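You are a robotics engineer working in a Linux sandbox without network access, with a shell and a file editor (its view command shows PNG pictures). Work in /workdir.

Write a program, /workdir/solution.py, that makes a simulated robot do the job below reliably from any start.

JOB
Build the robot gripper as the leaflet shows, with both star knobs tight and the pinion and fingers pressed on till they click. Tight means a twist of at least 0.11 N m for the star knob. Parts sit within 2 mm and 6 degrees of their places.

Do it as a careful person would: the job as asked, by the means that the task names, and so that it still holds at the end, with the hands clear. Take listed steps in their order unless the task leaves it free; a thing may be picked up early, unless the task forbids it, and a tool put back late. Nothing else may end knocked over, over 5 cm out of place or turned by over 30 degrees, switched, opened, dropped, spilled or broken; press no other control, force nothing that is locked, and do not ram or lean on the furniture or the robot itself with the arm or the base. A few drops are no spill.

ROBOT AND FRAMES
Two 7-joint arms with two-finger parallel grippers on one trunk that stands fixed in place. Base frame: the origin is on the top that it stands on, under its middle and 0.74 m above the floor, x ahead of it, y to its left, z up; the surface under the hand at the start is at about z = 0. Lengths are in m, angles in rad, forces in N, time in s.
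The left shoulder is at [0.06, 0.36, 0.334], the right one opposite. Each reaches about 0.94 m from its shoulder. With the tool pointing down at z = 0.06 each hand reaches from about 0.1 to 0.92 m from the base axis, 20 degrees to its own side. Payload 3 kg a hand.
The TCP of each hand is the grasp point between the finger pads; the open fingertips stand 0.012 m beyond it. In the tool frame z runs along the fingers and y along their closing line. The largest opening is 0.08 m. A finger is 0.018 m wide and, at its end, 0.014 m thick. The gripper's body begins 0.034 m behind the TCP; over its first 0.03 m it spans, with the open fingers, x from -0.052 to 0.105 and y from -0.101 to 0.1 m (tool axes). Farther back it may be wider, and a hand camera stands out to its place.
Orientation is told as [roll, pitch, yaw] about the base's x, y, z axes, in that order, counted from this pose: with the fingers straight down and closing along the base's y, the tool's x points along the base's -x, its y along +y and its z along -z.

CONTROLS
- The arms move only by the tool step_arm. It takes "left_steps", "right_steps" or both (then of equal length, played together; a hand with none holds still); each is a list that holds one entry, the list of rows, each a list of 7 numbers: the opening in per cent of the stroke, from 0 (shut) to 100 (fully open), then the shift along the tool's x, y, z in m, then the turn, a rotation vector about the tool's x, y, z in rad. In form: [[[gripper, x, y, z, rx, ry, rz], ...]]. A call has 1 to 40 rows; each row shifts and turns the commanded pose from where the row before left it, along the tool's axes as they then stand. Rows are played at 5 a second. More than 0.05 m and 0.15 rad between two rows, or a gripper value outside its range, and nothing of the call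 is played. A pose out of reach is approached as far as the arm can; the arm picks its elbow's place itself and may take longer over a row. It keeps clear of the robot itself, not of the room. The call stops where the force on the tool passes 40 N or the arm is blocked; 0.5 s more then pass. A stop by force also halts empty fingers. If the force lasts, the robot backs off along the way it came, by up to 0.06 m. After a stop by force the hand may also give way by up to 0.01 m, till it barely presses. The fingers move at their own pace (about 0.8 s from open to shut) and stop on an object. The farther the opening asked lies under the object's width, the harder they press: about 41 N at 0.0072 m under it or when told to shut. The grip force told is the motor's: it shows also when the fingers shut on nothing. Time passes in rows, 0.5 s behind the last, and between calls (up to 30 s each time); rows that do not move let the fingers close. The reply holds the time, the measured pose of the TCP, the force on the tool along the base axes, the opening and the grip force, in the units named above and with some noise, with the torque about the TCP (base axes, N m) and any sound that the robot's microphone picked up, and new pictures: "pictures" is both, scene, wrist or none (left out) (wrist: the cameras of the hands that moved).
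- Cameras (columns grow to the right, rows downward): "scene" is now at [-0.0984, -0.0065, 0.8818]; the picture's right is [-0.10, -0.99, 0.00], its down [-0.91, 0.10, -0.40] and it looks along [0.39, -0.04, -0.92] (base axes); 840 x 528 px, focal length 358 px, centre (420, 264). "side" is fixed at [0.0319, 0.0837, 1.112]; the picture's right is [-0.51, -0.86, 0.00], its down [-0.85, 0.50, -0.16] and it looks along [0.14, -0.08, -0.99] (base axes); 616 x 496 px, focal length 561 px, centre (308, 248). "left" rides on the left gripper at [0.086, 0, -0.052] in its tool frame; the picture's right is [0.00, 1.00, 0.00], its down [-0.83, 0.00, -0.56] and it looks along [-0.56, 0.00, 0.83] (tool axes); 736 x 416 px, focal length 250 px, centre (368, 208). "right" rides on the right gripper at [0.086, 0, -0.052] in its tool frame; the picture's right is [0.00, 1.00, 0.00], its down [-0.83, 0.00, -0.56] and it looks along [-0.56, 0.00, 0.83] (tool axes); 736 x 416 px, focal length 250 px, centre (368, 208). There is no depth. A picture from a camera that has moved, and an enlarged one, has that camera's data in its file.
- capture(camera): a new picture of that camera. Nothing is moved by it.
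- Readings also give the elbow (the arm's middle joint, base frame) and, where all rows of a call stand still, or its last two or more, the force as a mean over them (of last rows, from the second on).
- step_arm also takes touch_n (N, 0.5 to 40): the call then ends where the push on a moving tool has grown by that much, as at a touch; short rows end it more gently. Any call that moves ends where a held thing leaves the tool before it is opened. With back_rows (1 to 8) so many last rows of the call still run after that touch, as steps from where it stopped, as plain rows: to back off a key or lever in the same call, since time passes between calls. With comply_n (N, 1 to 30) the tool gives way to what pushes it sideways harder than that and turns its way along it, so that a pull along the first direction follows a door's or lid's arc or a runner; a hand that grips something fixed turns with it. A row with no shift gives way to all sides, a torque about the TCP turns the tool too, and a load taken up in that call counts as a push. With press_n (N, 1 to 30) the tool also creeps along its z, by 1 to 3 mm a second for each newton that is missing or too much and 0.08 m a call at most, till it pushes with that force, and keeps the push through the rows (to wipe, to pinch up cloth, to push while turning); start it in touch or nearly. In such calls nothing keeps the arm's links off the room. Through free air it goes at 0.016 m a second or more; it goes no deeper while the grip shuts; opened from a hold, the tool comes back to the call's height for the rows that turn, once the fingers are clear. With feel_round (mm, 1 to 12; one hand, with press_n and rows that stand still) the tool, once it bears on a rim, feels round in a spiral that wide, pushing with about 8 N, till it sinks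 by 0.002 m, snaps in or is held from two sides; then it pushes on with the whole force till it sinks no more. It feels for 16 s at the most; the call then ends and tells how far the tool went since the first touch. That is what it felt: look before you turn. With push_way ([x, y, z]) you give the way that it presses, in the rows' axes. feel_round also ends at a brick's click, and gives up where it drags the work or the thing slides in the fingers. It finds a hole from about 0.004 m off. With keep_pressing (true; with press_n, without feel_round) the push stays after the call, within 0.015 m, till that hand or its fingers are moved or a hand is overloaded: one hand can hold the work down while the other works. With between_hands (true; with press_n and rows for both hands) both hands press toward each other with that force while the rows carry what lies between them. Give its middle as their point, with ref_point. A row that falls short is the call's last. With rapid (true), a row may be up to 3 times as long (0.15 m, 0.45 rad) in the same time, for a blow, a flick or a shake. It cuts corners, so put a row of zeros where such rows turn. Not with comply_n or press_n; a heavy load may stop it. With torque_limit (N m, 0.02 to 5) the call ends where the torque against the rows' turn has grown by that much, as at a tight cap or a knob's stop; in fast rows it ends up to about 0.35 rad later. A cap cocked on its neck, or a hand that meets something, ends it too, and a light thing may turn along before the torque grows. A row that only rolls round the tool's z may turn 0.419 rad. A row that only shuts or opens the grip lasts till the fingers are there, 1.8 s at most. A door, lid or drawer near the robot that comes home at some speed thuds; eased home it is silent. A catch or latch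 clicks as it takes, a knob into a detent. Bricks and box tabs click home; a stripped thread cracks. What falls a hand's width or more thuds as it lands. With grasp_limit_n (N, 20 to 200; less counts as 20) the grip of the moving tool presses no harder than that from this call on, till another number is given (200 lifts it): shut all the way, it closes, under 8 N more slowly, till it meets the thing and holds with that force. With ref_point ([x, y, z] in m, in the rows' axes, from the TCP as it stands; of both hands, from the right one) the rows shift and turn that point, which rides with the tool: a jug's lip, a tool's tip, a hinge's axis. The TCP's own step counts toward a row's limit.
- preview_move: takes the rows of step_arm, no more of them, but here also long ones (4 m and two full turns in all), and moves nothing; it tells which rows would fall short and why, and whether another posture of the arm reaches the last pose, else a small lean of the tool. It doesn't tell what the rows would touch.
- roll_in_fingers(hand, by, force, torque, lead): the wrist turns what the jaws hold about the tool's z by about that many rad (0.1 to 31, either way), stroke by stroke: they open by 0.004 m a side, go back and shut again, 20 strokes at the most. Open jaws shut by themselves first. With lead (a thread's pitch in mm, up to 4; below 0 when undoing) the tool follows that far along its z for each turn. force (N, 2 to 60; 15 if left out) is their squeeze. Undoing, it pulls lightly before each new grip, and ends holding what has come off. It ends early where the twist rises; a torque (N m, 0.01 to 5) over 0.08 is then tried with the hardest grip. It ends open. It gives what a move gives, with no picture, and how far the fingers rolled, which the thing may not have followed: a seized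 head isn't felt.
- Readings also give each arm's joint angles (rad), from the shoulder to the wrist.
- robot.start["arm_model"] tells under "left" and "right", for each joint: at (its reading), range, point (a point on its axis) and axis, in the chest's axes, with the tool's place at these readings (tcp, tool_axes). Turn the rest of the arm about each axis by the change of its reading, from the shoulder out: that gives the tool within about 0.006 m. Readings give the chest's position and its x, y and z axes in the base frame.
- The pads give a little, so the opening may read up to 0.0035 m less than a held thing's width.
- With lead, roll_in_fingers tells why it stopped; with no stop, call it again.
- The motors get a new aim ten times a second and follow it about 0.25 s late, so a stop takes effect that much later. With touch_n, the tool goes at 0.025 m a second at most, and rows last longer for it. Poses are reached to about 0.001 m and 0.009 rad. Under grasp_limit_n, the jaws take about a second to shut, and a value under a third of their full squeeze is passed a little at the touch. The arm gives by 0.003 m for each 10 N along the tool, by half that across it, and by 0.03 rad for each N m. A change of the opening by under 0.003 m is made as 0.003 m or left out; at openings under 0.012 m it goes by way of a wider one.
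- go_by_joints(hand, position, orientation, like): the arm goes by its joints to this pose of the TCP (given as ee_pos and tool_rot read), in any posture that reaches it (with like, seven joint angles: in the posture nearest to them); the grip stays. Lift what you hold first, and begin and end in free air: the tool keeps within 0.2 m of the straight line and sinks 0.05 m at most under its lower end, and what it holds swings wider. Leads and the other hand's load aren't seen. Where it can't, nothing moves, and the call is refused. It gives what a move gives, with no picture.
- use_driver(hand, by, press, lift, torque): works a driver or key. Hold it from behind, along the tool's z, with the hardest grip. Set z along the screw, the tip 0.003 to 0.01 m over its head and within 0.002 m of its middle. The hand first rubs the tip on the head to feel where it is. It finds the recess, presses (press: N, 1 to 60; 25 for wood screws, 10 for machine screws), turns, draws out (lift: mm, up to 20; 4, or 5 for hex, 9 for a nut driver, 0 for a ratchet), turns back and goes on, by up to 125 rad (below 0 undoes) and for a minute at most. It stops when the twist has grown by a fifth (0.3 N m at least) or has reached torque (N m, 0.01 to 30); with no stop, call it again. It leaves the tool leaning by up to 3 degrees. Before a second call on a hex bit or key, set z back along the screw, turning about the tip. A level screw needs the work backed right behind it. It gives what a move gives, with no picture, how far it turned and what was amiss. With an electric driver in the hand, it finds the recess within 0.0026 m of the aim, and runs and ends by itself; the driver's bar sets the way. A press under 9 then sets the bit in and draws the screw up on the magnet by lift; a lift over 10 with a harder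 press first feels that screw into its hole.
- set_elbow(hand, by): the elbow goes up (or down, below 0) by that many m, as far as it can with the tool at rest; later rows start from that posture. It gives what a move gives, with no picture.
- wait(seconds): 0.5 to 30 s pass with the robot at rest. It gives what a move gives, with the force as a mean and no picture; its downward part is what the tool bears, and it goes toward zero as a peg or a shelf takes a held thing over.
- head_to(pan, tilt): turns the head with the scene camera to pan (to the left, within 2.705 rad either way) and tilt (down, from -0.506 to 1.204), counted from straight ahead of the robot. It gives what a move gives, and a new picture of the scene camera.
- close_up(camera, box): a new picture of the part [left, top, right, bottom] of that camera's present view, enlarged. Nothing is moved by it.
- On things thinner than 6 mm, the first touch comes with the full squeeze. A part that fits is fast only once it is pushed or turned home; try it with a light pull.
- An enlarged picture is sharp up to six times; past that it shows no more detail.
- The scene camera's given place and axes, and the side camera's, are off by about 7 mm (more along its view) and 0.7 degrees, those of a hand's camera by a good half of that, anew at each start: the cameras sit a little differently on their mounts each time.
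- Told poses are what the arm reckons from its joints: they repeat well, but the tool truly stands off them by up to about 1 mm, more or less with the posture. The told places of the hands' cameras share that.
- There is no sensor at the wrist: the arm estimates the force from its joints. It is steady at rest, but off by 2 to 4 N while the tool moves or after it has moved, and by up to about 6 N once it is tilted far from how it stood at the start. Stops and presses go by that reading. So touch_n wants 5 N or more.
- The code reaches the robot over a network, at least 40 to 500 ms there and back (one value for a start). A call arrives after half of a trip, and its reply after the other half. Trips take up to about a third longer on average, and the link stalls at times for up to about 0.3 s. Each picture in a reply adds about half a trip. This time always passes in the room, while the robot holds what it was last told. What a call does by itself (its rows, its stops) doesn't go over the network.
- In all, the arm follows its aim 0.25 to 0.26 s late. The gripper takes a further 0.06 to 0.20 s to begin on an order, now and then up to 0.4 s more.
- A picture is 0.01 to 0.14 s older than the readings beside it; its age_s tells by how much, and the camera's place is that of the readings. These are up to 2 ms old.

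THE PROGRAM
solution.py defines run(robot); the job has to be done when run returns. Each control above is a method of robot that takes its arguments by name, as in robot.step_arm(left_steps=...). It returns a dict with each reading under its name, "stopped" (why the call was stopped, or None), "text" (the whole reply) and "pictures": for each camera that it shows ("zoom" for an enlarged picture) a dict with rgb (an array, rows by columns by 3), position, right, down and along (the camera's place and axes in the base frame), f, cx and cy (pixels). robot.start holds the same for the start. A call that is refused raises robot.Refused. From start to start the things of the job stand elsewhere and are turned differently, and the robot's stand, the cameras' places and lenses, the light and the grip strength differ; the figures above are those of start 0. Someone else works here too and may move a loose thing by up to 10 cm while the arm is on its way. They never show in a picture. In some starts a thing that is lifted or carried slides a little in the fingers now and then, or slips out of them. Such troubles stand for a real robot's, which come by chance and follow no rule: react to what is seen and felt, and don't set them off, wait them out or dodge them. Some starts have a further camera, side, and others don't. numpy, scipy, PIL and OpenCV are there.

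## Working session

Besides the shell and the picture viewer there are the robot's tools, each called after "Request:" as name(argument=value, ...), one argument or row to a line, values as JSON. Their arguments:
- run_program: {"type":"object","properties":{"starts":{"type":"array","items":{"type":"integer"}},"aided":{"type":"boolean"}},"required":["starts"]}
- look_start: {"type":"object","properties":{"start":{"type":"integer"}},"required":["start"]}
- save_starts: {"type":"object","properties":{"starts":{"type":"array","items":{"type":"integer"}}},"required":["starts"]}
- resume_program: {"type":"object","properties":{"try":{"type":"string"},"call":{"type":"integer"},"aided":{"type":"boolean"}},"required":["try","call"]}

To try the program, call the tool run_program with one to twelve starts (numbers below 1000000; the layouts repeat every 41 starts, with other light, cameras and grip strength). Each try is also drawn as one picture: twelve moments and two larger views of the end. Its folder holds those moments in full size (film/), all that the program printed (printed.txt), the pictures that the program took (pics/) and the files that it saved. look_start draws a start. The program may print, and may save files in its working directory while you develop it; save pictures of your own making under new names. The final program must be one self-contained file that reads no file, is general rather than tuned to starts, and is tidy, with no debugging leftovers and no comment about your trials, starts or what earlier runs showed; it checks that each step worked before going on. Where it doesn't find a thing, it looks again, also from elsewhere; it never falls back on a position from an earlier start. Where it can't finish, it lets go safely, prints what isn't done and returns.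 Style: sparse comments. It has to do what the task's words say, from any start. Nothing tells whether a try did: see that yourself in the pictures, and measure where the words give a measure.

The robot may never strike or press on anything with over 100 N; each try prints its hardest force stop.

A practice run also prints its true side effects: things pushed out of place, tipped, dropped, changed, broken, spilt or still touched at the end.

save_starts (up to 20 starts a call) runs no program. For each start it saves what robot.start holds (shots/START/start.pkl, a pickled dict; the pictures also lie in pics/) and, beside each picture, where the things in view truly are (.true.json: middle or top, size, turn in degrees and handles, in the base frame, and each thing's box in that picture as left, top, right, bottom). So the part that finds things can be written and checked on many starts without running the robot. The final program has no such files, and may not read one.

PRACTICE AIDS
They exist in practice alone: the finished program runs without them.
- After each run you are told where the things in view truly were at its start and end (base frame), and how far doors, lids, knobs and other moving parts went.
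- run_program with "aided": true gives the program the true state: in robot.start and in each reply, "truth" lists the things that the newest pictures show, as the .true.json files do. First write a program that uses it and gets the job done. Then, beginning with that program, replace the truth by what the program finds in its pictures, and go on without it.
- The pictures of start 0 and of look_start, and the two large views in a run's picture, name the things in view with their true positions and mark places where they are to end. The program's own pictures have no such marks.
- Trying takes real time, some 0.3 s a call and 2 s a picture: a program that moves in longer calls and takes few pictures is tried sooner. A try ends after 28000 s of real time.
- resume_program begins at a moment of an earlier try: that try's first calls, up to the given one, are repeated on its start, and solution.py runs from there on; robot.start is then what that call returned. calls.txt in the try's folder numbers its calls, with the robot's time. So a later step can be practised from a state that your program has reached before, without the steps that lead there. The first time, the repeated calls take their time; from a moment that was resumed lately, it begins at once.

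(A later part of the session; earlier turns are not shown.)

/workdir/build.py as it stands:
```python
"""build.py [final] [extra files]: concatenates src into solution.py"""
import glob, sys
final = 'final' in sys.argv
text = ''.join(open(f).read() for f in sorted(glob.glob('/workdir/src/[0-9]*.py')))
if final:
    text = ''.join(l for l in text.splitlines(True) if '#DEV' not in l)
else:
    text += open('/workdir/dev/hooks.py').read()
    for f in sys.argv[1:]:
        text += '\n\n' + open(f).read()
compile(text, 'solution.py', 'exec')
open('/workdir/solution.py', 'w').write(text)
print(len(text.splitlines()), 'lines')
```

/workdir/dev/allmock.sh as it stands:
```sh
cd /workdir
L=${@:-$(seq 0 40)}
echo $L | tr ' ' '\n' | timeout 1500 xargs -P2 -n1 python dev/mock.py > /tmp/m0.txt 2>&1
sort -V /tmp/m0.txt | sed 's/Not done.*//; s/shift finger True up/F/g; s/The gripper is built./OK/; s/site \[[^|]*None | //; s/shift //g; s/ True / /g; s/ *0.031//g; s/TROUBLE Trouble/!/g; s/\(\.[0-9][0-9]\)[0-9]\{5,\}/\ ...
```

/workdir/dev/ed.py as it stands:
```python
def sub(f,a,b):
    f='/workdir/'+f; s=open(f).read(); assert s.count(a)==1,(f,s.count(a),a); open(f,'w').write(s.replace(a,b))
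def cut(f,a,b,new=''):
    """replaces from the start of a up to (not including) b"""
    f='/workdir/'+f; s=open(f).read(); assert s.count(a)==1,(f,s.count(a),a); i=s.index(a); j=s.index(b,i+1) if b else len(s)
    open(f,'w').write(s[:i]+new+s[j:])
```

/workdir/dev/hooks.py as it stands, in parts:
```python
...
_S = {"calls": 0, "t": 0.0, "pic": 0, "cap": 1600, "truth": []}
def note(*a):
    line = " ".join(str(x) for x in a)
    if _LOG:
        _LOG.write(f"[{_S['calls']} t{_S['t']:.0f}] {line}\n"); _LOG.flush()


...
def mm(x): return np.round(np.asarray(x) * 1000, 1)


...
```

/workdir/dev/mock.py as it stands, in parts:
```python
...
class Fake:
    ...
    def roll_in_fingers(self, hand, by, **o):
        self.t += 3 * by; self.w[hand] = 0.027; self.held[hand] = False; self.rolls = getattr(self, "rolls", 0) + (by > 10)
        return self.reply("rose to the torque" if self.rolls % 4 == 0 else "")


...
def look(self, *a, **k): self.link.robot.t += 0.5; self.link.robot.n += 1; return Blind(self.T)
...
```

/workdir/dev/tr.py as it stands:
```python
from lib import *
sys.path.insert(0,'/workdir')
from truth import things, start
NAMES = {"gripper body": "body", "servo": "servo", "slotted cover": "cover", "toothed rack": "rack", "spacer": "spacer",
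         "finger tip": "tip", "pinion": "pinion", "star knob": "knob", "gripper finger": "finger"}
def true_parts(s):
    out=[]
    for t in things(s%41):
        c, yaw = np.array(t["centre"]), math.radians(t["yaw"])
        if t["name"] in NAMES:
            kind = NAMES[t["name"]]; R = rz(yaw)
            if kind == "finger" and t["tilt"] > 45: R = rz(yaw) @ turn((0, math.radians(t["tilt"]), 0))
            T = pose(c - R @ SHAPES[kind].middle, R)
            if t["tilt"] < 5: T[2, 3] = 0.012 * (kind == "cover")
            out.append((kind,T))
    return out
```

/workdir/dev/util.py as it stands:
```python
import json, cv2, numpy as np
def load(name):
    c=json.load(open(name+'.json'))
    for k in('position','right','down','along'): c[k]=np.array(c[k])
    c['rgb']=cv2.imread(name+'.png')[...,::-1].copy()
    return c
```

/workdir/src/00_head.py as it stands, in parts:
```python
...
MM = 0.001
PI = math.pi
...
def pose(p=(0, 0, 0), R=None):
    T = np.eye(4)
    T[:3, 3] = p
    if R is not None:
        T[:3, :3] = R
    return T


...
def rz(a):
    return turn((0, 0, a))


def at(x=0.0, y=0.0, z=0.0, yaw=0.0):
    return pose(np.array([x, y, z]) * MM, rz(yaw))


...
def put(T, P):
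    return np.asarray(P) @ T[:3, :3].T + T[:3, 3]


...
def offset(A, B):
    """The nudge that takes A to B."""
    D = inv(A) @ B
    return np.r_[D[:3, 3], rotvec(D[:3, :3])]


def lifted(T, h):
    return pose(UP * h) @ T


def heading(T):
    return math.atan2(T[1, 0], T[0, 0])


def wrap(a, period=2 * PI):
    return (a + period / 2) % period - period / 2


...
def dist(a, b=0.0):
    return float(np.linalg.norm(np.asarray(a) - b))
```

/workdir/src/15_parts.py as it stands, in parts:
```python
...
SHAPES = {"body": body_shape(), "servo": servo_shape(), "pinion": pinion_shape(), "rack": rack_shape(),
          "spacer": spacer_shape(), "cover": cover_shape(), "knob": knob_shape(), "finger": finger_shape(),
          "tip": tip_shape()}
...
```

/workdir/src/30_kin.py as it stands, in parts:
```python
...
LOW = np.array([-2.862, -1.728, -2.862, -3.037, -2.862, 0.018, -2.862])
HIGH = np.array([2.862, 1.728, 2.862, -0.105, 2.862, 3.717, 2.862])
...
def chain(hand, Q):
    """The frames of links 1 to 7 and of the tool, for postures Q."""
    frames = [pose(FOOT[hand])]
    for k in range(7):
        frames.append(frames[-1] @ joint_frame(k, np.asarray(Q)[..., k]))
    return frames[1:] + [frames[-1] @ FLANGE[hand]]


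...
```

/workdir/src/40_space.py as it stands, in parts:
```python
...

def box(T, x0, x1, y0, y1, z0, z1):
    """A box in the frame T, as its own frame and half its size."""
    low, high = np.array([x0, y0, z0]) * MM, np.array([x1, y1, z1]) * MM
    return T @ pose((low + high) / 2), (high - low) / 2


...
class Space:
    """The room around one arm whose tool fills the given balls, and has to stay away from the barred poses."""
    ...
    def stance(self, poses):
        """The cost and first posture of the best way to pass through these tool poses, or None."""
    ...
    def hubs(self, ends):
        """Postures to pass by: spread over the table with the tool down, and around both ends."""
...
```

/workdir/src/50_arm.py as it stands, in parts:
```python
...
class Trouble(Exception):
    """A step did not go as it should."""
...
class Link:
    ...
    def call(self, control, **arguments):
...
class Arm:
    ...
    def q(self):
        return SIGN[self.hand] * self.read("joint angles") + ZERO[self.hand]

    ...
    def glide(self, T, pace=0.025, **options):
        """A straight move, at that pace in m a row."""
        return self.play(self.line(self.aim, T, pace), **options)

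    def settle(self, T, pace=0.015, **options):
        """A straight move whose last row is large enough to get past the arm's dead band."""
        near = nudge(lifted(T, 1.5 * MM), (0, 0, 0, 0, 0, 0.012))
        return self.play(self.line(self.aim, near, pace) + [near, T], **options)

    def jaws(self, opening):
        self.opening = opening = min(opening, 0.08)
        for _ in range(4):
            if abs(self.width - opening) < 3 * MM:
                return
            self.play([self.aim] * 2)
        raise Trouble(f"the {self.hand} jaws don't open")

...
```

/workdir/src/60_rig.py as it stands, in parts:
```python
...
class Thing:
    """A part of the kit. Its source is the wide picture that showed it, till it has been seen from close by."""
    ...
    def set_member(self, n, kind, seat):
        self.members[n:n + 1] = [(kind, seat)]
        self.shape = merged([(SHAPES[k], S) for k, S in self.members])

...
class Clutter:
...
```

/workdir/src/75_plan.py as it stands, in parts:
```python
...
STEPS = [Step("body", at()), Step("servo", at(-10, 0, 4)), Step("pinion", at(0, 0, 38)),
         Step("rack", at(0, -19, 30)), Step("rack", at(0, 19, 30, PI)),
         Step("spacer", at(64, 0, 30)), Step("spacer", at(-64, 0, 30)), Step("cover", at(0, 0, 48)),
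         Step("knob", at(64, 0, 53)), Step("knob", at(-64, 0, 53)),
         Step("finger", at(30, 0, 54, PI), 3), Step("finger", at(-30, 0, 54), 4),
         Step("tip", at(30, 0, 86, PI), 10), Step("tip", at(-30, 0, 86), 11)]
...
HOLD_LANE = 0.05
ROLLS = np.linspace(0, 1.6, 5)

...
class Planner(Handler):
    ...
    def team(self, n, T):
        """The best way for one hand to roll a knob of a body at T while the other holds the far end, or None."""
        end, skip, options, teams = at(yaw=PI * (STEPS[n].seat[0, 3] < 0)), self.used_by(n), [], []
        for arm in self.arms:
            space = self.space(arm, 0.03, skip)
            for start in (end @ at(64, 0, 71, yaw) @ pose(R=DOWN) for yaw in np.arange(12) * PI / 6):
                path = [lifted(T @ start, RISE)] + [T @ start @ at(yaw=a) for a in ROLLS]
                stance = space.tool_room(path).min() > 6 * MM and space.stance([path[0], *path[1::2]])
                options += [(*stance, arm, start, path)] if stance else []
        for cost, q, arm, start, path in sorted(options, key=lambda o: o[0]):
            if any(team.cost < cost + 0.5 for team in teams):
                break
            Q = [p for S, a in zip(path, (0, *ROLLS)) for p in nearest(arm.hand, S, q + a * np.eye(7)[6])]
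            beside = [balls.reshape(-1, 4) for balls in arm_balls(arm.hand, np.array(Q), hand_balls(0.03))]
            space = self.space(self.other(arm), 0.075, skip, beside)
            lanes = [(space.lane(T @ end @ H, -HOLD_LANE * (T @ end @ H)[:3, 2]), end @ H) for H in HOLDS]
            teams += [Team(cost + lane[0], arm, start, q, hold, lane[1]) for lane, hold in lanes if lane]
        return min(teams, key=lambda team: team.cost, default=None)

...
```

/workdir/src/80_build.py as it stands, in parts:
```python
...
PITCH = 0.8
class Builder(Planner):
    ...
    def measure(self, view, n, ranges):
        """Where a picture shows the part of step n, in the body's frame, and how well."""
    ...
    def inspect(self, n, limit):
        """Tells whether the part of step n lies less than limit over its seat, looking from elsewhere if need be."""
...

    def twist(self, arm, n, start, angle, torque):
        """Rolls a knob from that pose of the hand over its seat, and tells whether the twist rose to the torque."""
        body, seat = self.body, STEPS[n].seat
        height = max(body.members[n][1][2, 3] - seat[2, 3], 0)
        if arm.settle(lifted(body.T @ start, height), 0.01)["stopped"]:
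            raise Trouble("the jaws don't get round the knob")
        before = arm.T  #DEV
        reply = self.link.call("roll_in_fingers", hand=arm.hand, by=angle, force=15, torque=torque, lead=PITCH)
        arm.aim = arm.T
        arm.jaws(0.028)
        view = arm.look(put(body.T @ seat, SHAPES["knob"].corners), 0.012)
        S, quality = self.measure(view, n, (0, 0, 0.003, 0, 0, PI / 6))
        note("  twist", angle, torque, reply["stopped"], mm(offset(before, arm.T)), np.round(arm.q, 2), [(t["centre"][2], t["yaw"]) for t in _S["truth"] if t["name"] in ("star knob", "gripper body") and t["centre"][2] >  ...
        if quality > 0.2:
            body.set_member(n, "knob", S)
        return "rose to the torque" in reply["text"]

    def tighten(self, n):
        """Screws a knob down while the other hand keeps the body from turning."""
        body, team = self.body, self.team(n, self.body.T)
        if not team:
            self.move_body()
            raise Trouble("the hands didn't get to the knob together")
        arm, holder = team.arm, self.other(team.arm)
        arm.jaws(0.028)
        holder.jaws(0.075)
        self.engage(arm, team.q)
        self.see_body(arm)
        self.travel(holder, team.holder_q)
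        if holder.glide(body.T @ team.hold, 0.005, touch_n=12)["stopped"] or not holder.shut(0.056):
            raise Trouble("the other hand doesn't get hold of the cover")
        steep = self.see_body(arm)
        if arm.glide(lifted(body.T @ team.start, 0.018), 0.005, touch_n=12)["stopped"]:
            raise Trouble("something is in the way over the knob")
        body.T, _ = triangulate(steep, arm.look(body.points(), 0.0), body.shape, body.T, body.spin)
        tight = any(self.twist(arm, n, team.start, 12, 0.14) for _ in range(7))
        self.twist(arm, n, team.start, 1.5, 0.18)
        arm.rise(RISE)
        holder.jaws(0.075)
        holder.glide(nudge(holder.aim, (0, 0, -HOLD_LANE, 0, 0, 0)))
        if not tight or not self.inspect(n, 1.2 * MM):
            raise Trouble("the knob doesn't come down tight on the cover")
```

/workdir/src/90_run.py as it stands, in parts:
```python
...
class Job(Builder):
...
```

```bash
cd /workdir && cat dev/diag.py dev/lib.py && cat > dev/t41.py <<'EOF'
from diag import *
import lib
job=Job(Fake(9)); job.things=[]; job.bulky=[]; job.clutter=[Clutter(at(660),(0.1,1.0,0.27))]
body=Thing("body",at()); job.body=body; job.things=[body]
for n in range(1,10): body.set_member(n,STEPS[n].kind,STEPS[n].seat)
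lib.ROLLS=np.linspace(0,float(sys.argv[1]),5)
for x in (0.24,0.3,0.36,0.42):
  for y in (0,0.12,0.24):
    row=[]
    for a in range(0,180,30):
        T=pose((x,y,0),rz(math.radians(a))); body.T=T
        r=[job.team(n,T) for n in (8,9)]
        row.append(f"{a}:"+"/".join(f"{p.cost:.1f}{p.arm.hand[0]}" if p else "-" for p in r))
    print(x,y,"  ".join(row),flush=True)
EOF
cd dev; (timeout 500 python t41.py 1.6 > /tmp/a.txt &  timeout 500 python t41.py 3.2 > /tmp/b.txt; wait); cat /tmp/a.txt; echo; cat /tmp/b.txt
```

```text
from mock import *
import mock
def why(job, arm, thing, G, width):
    sp = job.space(arm, width + 0.012, [thing])
    path = [pose(UP * RISE * k) @ G for k in np.linspace(1, 0, 6)]
    room = sp.tool_room(path).min()
    if room <= MM:
        B = carried(np.array(path), sp.tool)
        best = min([(float((clearance(t.boxes(), B[..., :3]) - B[..., 3]).min()), t.kind) for t in job.everything([thing])]
                   + [(float((clearance(MAST, B[..., :3]) - B[..., 3]).min()), "mast"), (float(ball_gap(B, sp.base).min()), "ownbase"), (float(ball_gap(B, sp.balls).min()), "otherarm"), (float((B[..., 2] - B[..., 3]).min() + 0.002), "floor")])
        return f"{best[1]}{best[0]*1000:.0f}"
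    f = [postures(arm.hand, T, margin=0.05) for T in (path[0], path[-1])]
    if not all(len(x) for x in f): return "reach"
    if not sp.stance([path[0], path[-1]]): return f"armroom{sp.arm_room(f[1]).max()*1000:.0f}"
    return "OK"
def make(s):
    Fake.held = {}; job = Job(Fake(s)); populate(job, s)
    for a in job.arms: job.link.robot.q[a.hand] = PARKED[a.hand].copy()
    job.link.now = job.link.robot.reply(); job.find_body()
    return job
if __name__ == "__main__":
    for s in map(int, sys.argv[1:]):
        job = make(s)
        for t in job.things:
            if t.kind == "body" or not t.upright: continue
            res = {a.hand[0]: [why(job, a, t, lifted(G, max(MM - pad_height(G, g.width), 0)), g.width) for g in FITS[t.kind].grips[:4 if t.kind=="tip" else 1 if t.kind in SPINS else 2] for k in range(0, SPINS.get(t.kind, 1), 2 if SPINS.get(t.kind,1) > 8 else 1) for G in [t.T @ at(yaw=2 * PI * k / SPINS.get(t.kind, 1)) @ g.T]] for a in job.arms}
            if not all("OK" in r for r in res.values()): print(s, t.kind, np.round(t.middle[:2], 2), {k: ("OK" if "OK" in v else sorted(set(v))[:4]) for k, v in res.items()})
import glob, sys
sys.path.insert(0,'/workdir/dev')
for _f in sorted(glob.glob('/workdir/src/[0-9]*.py')):
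    exec(compile(open(_f).read(),_f,'exec'))
from util import load
def draw(view, items, scale=1.0, flip=True, others=None):
    im=cv2.resize(view.rgb[...,::-1].copy(),None,fx=scale,fy=scale,interpolation=cv2.INTER_CUBIC)
    for k,(shape,T) in enumerate(items):
        oth=[o for o in items if o[1] is not T] if others is None else others
        idx,uv,n,w=view.edges(shape,T,margin=0)
        for p in (uv+0.5)*scale-0.5:
            cv2.circle(im,(int(round(p[0]*16)),int(round(p[1]*16))),14,[(0,255,0),(255,0,255),(255,255,0),(0,255,255)][k%4],-1,cv2.LINE_AA,4)
    return im[::-1,::-1].copy() if flip else im
def sheet(ims,cols,out):
    h=max(i.shape[0] for i in ims); w=max(i.shape[1] for i in ims)
    M=np.zeros(((len(ims)+cols-1)//cols*h,cols*w,3),np.uint8)
    for k,i in enumerate(ims): M[k//cols*h:k//cols*h+i.shape[0],k%cols*w:k%cols*w+i.shape[1]]=i
    cv2.imwrite(out,M)
np.set_printoptions(precision=3,suppress=True,linewidth=160)
def note(*a): print(*a)
def snap(*a,**k): pass
import pickle, json
def snapview(path):
    """View from a snap's pkl + the raw picture (found by camera pose)."""
    d=pickle.load(open(path,'rb')); import os
    for f in glob.glob(os.path.dirname(path)+'/pics/*.json'):
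        if f.endswith('true.json'): continue
        c=json.load(open(f))
        if abs(c['f']-d['f'])<0.06 and dist(c['position'],d['told'][:3,3])<1.5e-4 and abs(c['cx']-0.5-d['c'][0])<0.6 and abs(c['cy']-0.5-d['c'][1])<0.6:
            v=View(load(f[:-5]),offset(d['told'],d['T']),d['tool']); return v,d['poses']
VERBOSE=False
def mm(x): return np.round(np.asarray(x) * 1000, 1)
def say(*a): print(*a)
def trace(*a): pass
0.24 0 0:-/0.5l  30:4.0l/0.7l  60:-/0.9r  90:1.6l/1.6r  120:0.9l/-  150:0.7r/4.1r
0.24 0.12 0:-/0.6r  30:-/0.3r  60:7.5l/0.4r  90:-/4.2r  120:0.9r/-  150:0.7r/-
0.24 0.24 0:-/-  30:-/-  60:-/0.5r  90:-/-  120:-/-  150:-/-
0.3 0 0:-/1.6l  30:1.9l/0.6r  60:3.4l/0.6r  90:1.0l/1.0r  120:0.6l/3.5r  150:0.6l/1.9r
0.3 0.12 0:4.2r/1.7r  30:2.9l/0.5r  60:2.4r/0.3r  90:2.6l/0.8r  120:3.2l/-  150:1.3r/-
0.3 0.24 0:-/-  30:3.8r/0.7r  60:1.3r/0.3r  90:-/0.4r  120:-/-  150:-/-
0.36 0 0:-/-  30:1.7r/-  60:2.4l/0.6r  90:1.4l/1.1r  120:0.4l/2.4r  150:-/1.6l
0.36 0.12 0:1.4r/-  30:1.7r/-  60:1.1r/0.5r  90:0.9l/0.6r  120:0.9l/2.4r  150:-/-
0.36 0.24 0:-/-  30:1.3r/-  60:1.0r/0.4r  90:2.3l/0.4r  120:-/2.1r  150:-/-
0.42 0 0:1.4r/-  30:0.7r/-  60:1.3r/1.3r  90:0.5l/0.5r  120:1.4l/1.4l  150:-/0.7l
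0.42 0.12 0:0.9l/-  30:0.9r/-  60:1.0r/1.6r  90:0.3l/0.5r  120:1.3l/1.2r  150:-/3.6r
0.42 0.24 0:-/-  30:1.3l/-  60:0.9l/1.6r  90:0.4l/0.4r  120:1.6l/1.0r  150:-/-

0.24 0 0:-/-  30:-/-  60:-/-  90:-/-  120:-/-  150:-/-
0.24 0.12 0:-/-  30:-/-  60:-/-  90:-/-  120:-/-  150:-/-
0.24 0.24 0:-/-  30:-/-  60:-/-  90:-/-  120:-/-  150:-/-
0.3 0 0:-/-  30:-/-  60:-/-  90:-/-  120:-/-  150:-/-
0.3 0.12 0:-/-  30:-/-  60:-/-  90:-/-  120:-/-  150:-/-
0.3 0.24 0:-/-  30:-/-  60:-/-  90:-/-  120:-/-  150:-/-
0.36 0 0:-/-  30:-/-  60:-/-  90:-/-  120:-/-  150:-/-
0.36 0.12 0:-/-  30:-/-  60:-/-  90:-/-  120:-/-  150:-/-
0.36 0.24 0:-/-  30:-/-  60:-/-  90:-/-  120:-/-  150:-/-
0.42 0 0:-/-  30:-/-  60:-/-  90:-/-  120:-/-  150:-/-
0.42 0.12 0:-/-  30:-/-  60:-/-  90:-/-  120:-/-  150:-/-
0.42 0.24 0:-/-  30:-/-  60:-/-  90:-/-  120:-/-  150:-/-
```

```bash
cd /workdir && cat dev/ed.py && python - <<'EOF'
import sys; sys.path.insert(0,'dev')
from ed import *
sub('src/75_plan.py','space.stance([path[0], *path[1::2]])','space.stance(path)')
EOF
sed -i 's/lib.ROLLS=np.linspace(0,float(sys.argv\[1\]),5)/lib.ROLLS=np.linspace(0,float(sys.argv[1]),int(sys.argv[2]))/' dev/t41.py
cd dev; time (timeout 550 python t41.py 1.6 4 > /tmp/a.txt &  timeout 550 python t41.py 3.2 7 > /tmp/b.txt; wait); cat /tmp/a.txt; echo; cat /tmp/b.txt
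```

```text
def sub(f,a,b):
    f='/workdir/'+f; s=open(f).read(); assert s.count(a)==1,(f,s.count(a),a); open(f,'w').write(s.replace(a,b))
def cut(f,a,b,new=''):
    """replaces from the start of a up to (not including) b"""
    f='/workdir/'+f; s=open(f).read(); assert s.count(a)==1,(f,s.count(a),a); i=s.index(a); j=s.index(b,i+1) if b else len(s)
    open(f,'w').write(s[:i]+new+s[j:])
0.24 0 0:-/0.5l  30:4.0l/0.7l  60:-/0.9r  90:1.6l/1.6r  120:0.9l/-  150:0.7r/4.1r
0.24 0.12 0:-/0.6r  30:-/0.3r  60:6.7l/0.4r  90:-/4.2r  120:1.0r/-  150:0.7r/-
0.24 0.24 0:-/-  30:-/-  60:-/0.6r  90:-/-  120:-/-  150:-/-
0.3 0 0:-/1.6l  30:1.9l/0.6r  60:3.4l/0.6r  90:1.0l/1.0r  120:0.6l/3.5r  150:0.6l/1.9r
0.3 0.12 0:4.3r/1.7r  30:2.9l/0.5r  60:2.4r/0.4r  90:2.6l/0.8r  120:3.6l/-  150:1.3r/-
0.3 0.24 0:-/-  30:3.8r/0.7r  60:1.3r/0.3r  90:-/0.4r  120:-/-  150:-/-
0.36 0 0:-/-  30:1.7r/-  60:2.4l/0.6r  90:1.4l/1.4r  120:0.4l/2.4r  150:-/1.7r
0.36 0.12 0:1.4r/-  30:1.6r/-  60:1.1r/0.5r  90:0.9l/0.6r  120:0.9l/2.4r  150:-/-
0.36 0.24 0:-/-  30:1.3r/-  60:1.0r/0.4r  90:2.3l/0.4r  120:-/2.1r  150:-/-
0.42 0 0:1.4l/-  30:0.7r/-  60:1.3r/1.3r  90:0.5l/0.5r  120:1.4l/1.3l  150:-/1.0l
0.42 0.12 0:0.9l/-  30:0.9r/-  60:1.0r/1.7r  90:0.3l/0.6r  120:1.3l/1.2r  150:-/3.6r
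0.42 0.24 0:-/-  30:1.3l/-  60:1.0l/1.6r  90:0.4l/0.4r  120:1.6l/1.0r  150:-/-

0.24 0 0:-/-  30:-/0.8l  60:-/0.9r  90:1.6l/1.6r  120:1.0l/-  150:0.8r/-
0.24 0.12 0:-/-  30:-/0.9r  60:-/0.5r  90:-/-  120:1.1r/-  150:0.8r/-
0.24 0.24 0:-/-  30:-/-  60:-/0.8r  90:-/-  120:-/-  150:-/-
0.3 0 0:-/-  30:-/-  60:-/0.6r  90:1.0l/1.0r  120:0.6l/-  150:-/-
0.3 0.12 0:-/-  30:-/-  60:2.7l/0.4r  90:2.6l/0.9r  120:3.8l/-  150:-/-
0.3 0.24 0:-/-  30:-/-  60:1.8r/0.4r  90:-/0.5r  120:-/-  150:-/-
0.36 0 0:-/-  30:1.8l/-  60:3.6r/0.6r  90:1.6l/1.5r  120:0.6l/3.6r  150:-/1.8r
0.36 0.12 0:1.3r/-  30:2.8r/-  60:1.6r/0.6r  90:1.3l/0.7r  120:1.2l/3.6r  150:-/-
0.36 0.24 0:-/-  30:2.4r/-  60:1.0r/0.5r  90:2.8l/0.5r  120:-/2.5r  150:-/-
0.42 0 0:2.5r/-  30:0.8r/-  60:1.1r/-  90:0.8l/0.8r  120:-/1.5r  150:-/1.2l
0.42 0.12 0:1.2r/-  30:1.9r/-  60:1.1r/-  90:0.9l/0.6r  120:-/1.3r  150:-/-
0.42 0.24 0:-/-  30:1.8r/-  60:1.7r/-  90:1.2l/0.5r  120:-/1.1r  150:-/-
real	1m5.672s
user	1m56.605s
sys	0m1.247s
```

```bash
cd /workdir && python - <<'EOF'
import sys; sys.path.insert(0,'dev')
from ed import *
sub('src/75_plan.py','ROLLS = np.linspace(0, 1.6, 5)','STROKE = PI / 2\nROLLS = np.linspace(0, STROKE, 4)')
cut('src/80_build.py','    def twist(self','    def tighten(self','''    def twist(self, arm, start, force, torque):
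        """Rolls a knob by one stroke from that pose of the hand, and tells whether the twist rose to the torque."""
        if arm.settle(start, 0.028)["stopped"]:
            raise Trouble("the jaws don't get round the knob")
        reply = self.link.call("roll_in_fingers", hand=arm.hand, by=STROKE, force=force, torque=torque, lead=PITCH)
        note("  twist", force, torque, mm(offset(start, arm.T)), np.round(arm.q, 2), [(t["centre"][2], t["yaw"]) for t in _S["truth"] if t["name"] in ("star knob", "gripper body") and t["centre"][2] > 0.02])  #DEV
        arm.aim = arm.T
        arm.jaws(0.028)
        return "rose to the torque" in reply["text"]

    def screw_down(self, arm, n, start):
        """Runs a knob down, then tells whether the hardest grip feels it tight too, or turns it no further."""
        seat = STEPS[n].seat
        height, headings = self.body.members[n][1][2, 3] - seat[2, 3], []
        for k in range(40):
            if self.twist(arm, lifted(start, max(height - k * PITCH * MM * STROKE / (2 * PI), 0)), 15, 0.14):
                break
        self.body.set_member(n, "knob", seat)
        for _ in range(5):
            if self.twist(arm, start, 60, 0.17):
                return True
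            arm.glide(lifted(arm.aim, 0.018))
            view = arm.look(put(self.body.T @ seat, SHAPES["knob"].corners), 0.012)
            S, quality = self.measure(view, n, (0.001, 0.001, 0.003, 0, 0, PI / 6))
            headings.append(heading(S) if quality > 0.25 else math.nan)
            if len(headings) > 1 and abs(wrap(headings[-1] - headings[-2], PI / 3)) < 0.12:
                return True
        return False

''')
sub('src/80_build.py','''        tight = any(self.twist(arm, n, team.start, 12, 0.14) for _ in range(7))
        self.twist(arm, n, team.start, 1.5, 0.18)
''','''        tight = self.screw_down(arm, n, body.T @ team.start)
''')
sub('src/80_build.py','self.inspect(n, 1.2 * MM)','self.inspect(n, 2 * MM)')
sub('dev/mock.py','''self.rolls = getattr(self, "rolls", 0) + (by > 10)
        return self.reply("rose to the torque" if self.rolls % 4 == 0 else "")''','''self.rolls = getattr(self, "rolls", 0) + 1
        self.q[hand] = self.q[hand] + np.eye(7)[6] * by; self.aim[hand] = chain(hand, self.q[hand])[7]
        return self.reply("rose to the torque" if self.rolls % 4 == 0 or o["force"] > 20 else "")''')
EOF
cat dev/t32.py; timeout 300 python dev/mock.py -v 5 | tail -30 | cut -c1-200
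```

```text
import sys; sys.path.insert(0,'/workdir/dev')
from mock import *
import mock, traceback
_route=Space.route
def route(self,q0,q1):
    t0=time.process_time(); r=_route(self,q0,q1)
    if r is None:
        Q=np.array([q0,q1])
        print(self.hand,'q0',np.round(q0,2),'q1',np.round(q1,2),'tcp',np.round(chain(self.hand,Q)[7][:,:3,3],2).tolist(),'room',mm(self.arm_room(Q)),mm(self.tool_room(chain(self.hand,Q)[7])),'hubs',len(self.hubs((q0,q1))),f'{time.process_time()-t0:.1f}s', [f.name for f in traceback.extract_stack()[-7:-2]])
        pickle.dump((vars(self),q0,q1),open(f'/tmp/route_{mock.LAYOUT}.pkl','wb'))
        raise SystemError('route')
    return r
Space.route=route
for s in map(int,sys.argv[1:]):
    mock.LAYOUT=s; EV.clear(); Fake.held={}
    try: lib.run(Fake(s))
    except SystemError as e: print('  L',s,'|'.join(EV)[-200:])
## fitting a rack
      shift rack 365 110 5 [np.float64(3.5), np.float64(3.5), np.float64(3.7), np.float64(3.7), np.float64(4.3)]
      shut rack 0.07200000000000001 1.0 [0. 0. 0. 0. 0. 0.] hold [ 0. -0.  0.  0. -0.  0.]
      put rack [ 0.5 -0.   1.9 -0.  -0.  -0. ] height -2.0 [0. 0. 0.]
shift rack True  [0.38 0.34] 1s
      shut rack 0.007 1.0 [0. 0. 0. 0. 0. 0.] hold [0. 0. 0. 0. 0. 0.]
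      in rack 0 0 [ 0.   0.  -0.5  0.   0.  -0. ] [0. 0. 0.]
## fitting a spacer
      shut spacer 0.012 1.0 [0. 0. 0. 0. 0. 0.] hold [-0. -0. -0.  0.  0.  0.]
      in spacer 0 0 [-0.  -0.   0.5 -0.   0.  -0. ] [0. 0. 0.]
## fitting a spacer
      shut spacer 0.012 1.0 [0. 0. 0. 0. 0. 0.] hold [-0. -0.  0.  0. -0.  0.]
      in spacer 0 0 [ 0.  -0.   0.5 -0.   0.  -0. ] [0. 0. 0.]
## fitting a cover
      shut cover 0.056 1.0 [0. 0. 0. 0. 0. 0.] hold [-0.  0. -0.  0. -0.  0.]
      in cover 0 0 [-0.  0.  0.  0.  0.  0.] [0. 0. 0.]
## fitting a knob
      shut knob 0.0184 1.0 [0. 0. 0. 0. 0. 0.] hold [ 0. -0. -0.  0.  0. -0.]
      in knob 0 0 [-0. -0.  2. -0.  0. -0.] [0. 0. 0.]
## tightening a knob
TROUBLE Trouble('the right arm finds no free way') 
TROUBLE Trouble('the right arm finds no free way') 
TROUBLE Trouble('the right arm finds no free way') 
TROUBLE Trouble('the right arm finds no free way') 
TROUBLE Trouble('the right arm finds no free way') 
TROUBLE Trouble('the right arm finds no free way') 
TROUBLE Trouble('the right arm finds no free way') 
TROUBLE Trouble('the right arm finds no free way') 
Stopped, since the right arm finds no free way. Not done: tightening a knob, fitting a knob, tightening a knob, fitting a finger, fitting a finger, fitting a tip, fitting a tip.
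L5 calls 211 t 340 short 0 cpu 33 | 
```

```bash
cd /workdir && (timeout 500 python dev/t32.py 5 35 > /tmp/a.txt 2>&1 & timeout 500 python dev/t32.py 38 > /tmp/b.txt 2>&1; wait); cut -c1-420 /tmp/a.txt /tmp/b.txt
```

```text
right q0 [-0.7  -0.45  0.   -2.35  0.    1.4   0.8 ] q1 [-0.68  0.91  1.14 -2.8   0.09  3.47 -0.7 ] tcp [[0.29, -0.56, 0.38], [0.36, -0.04, 0.09]] room [106.7  31.5] [243.9  32.8] hubs 156 2.0s ['<module>', 'run', 'persist', 'tighten']
  L 5 site [0.392 0.094 0.031] 0.17 None|shift body True  [0.36 0.06] 6s|site [0.36  0.06  0.031] 1.57 0.8948042469591722|shift rack True  [0.38 0.34] 1s
left q0 [ 1.37  1.31 -1.07 -2.85 -2.16  3.23  0.25] q1 [-1.07  0.47 -0.21 -2.14  0.18  2.59 -0.3 ] tcp [[0.22, 0.15, 0.07], [0.22, -0.19, 0.09]] room [ 3.4 18.3] [14.  62.2] hubs 101 0.3s ['fit', 'mount', 'fetch', 'take', 'engage']
  L 35 site [0.159 0.006 0.031] -0.73 None|shift body True  [0.22 0.04] 8s|site [0.22  0.04  0.031] -1.57 3.1368118853292764
right q0 [-0.7  -0.45  0.   -2.35  0.    1.4   0.8 ] q1 [-0.28  1.41  1.39 -2.64 -2.24  1.6   2.7 ] tcp [[0.29, -0.56, 0.38], [0.22, 0.07, 0.09]] room [106.7  43.1] [230.9  20. ] hubs 144 1.5s ['<module>', 'run', 'persist', 'tighten']
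  L 38 site [ 0.101 -0.168  0.031] 1.26 None|shift body True  [0.3  0.12] 7s|site [0.3   0.12  0.031] 0.52 2.8700653749692315|shift rack True  [0.46 0.26] 1s|shift cover True  [0.46 0.24] 1s
```

```bash
cd /workdir && python - <<'EOF'
import sys; sys.path.insert(0,'dev')
from ed import *
cut('src/40_space.py','    def route(self',None,'''    def by_hubs(self, q0, q1, passable):
        nodes = np.vstack([q0, q1, self.hubs((q0, q1))])
        places = chain(self.hand, nodes)[7][:, :3, 3]
        cost = 0.3 + cdist(nodes * SWAY, nodes * SWAY) + 2 * cdist(places, places)
        cost[0, 1] = cost[1, 0] = np.inf
        for _ in range(500):
            before, path = dijkstra(cost, indices=1, return_predecessors=True)[1], [0]
            if before[0] < 0:
                break
            while path[-1] != 1:
                path.append(before[path[-1]])
            blocked = next(((a, b) for a, b in zip(path, path[1:]) if not passable(nodes[a], nodes[b])), None)
            if not blocked:
                return list(nodes[path[1:]])
            cost[blocked] = cost[blocked[::-1]] = np.inf
        return None

    @staticmethod
    def by_trees(q0, q1, passable):
        """Grows a tree of ways from each end till the two meet, then cuts the corners."""
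        rng, trees = np.random.default_rng(0), ([[q0]], [[q1]])

        def closest(tree, q):
            return tree[np.linalg.norm((np.array([way[-1] for way in tree]) - q) * SWAY, axis=1).argmin()]

        for _ in range(4000):
            k = int(len(trees[1]) < len(trees[0]))
            aim = np.clip(q0 + rng.uniform(-0.3, 1.3) * (q1 - q0) + rng.normal(0, 0.8, 7), LOW + 0.05, HIGH - 0.05)
            way = closest(trees[k], aim)
            q = way[-1] + (aim - way[-1]) * min(rng.uniform(0.15, 0.7) / dist(aim, way[-1]), 1)
            if passable(way[-1], q):
                trees[k].append(way + [q])
                rest = closest(trees[1 - k], q)
                if passable(q, rest[-1]):
                    way, found = (way + [q] + rest[::-1])[::1 - 2 * k], []
                    while len(way) > 1:
                        way = way[next(i for i in range(len(way) - 1, 0, -1) if i == 1 or passable(way[0], way[i])):]
                        found.append(way[0])
                    return found
        return None

    def route(self, q0, q1):
        """Postures to go by from q0 to q1 with room to spare, or None."""
        room = np.minimum(self.room(np.array([q0, q1])) - MM, 0.015)
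        lowest = min(*chain(self.hand, np.array([q0, q1]))[7][:, 2, 3], 0.1) - 0.02

        def passable(a, b):
            Q = np.linspace(a, b, 3 + int(np.abs(a - b) @ [30, 30, 25, 25, 15, 12, 8]))
            near = [np.linalg.norm(Q - q, axis=1) for q in (q0, q1)]
            need = np.minimum(0.015, np.minimum(room[0] + 0.03 * near[0], room[1] + 0.03 * near[1]))
            return (chain(self.hand, Q)[7][:, 2, 3].min() > lowest
                    and all((self.room(Q[k::4]) > need[k::4]).all() for k in (2, 0, 1, 3) if k < len(Q)))

        return [q1] if passable(q0, q1) else self.by_hubs(q0, q1, passable) or self.by_trees(q0, q1, passable)
''')
sub('src/40_space.py','def box(T, x0','SWAY = np.array([1, 1, 1, 1, 0.6, 0.6, 0.3])\n\n\ndef box(T, x0')
EOF
cat > dev/t42.py <<'EOF'
from mock import *
for L in sys.argv[1:]:
    d,q0,q1=pickle.load(open(f'/tmp/route_{L}.pkl','rb'))
    s=Space.__new__(Space); vars(s).update(d)
    t0=time.process_time(); r=s.route(q0,q1)
    print(L, f'{time.process_time()-t0:.1f}s', None if r is None else [(np.round(q,1).tolist(), np.round(chain(s.hand,q)[7][:3,3],2).tolist()) for q in r])
EOF
cd dev; timeout 300 python t42.py 5 35 38
```

```text
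5 4.5s [([-0.9, -0.1, 1.2, -2.5, 0.3, 2.7, -0.3], [0.57, -0.22, 0.24]), ([-0.7, 0.2, 1.4, -2.7, 0.3, 2.8, -0.4], [0.36, -0.07, 0.12]), ([-0.7, 0.9, 1.1, -2.8, 0.1, 3.5, -0.7], [0.36, -0.04, 0.09])]
35 0.6s [([1.3, 1.4, -1.6, -2.5, -2.5, 3.6, 0.1], [0.37, 0.15, 0.22]), ([-1.0, 0.1, -0.3, -2.0, 0.0, 2.1, -0.2], [0.22, -0.19, 0.31]), ([-0.9, 0.4, -0.2, -2.0, 0.1, 2.4, -0.1], [0.32, -0.19, 0.14]), ([-1.1, 0.5, -0.2, -2.1, 0.2, 2.6, -0.3], [0.22, -0.19, 0.09])]
38 2.7s [([-0.7, 0.1, 0.6, -2.5, -0.7, 1.4, 1.2], [0.3, -0.5, 0.21]), ([-0.5, 0.7, 1.2, -2.5, -1.4, 1.6, 2.4], [0.41, -0.22, 0.09]), ([-0.3, 1.0, 1.4, -2.7, -1.9, 1.5, 2.6], [0.27, -0.03, 0.1]), ([-0.3, 1.4, 1.4, -2.6, -2.2, 1.6, 2.7], [0.22, 0.07, 0.09])]
```

```bash
cd /workdir && python build.py && (nohup bash dev/allmock.sh > /tmp/allmock.txt 2>&1 &) ; sleep 1; echo started
```

```text
2272 lines
started
```

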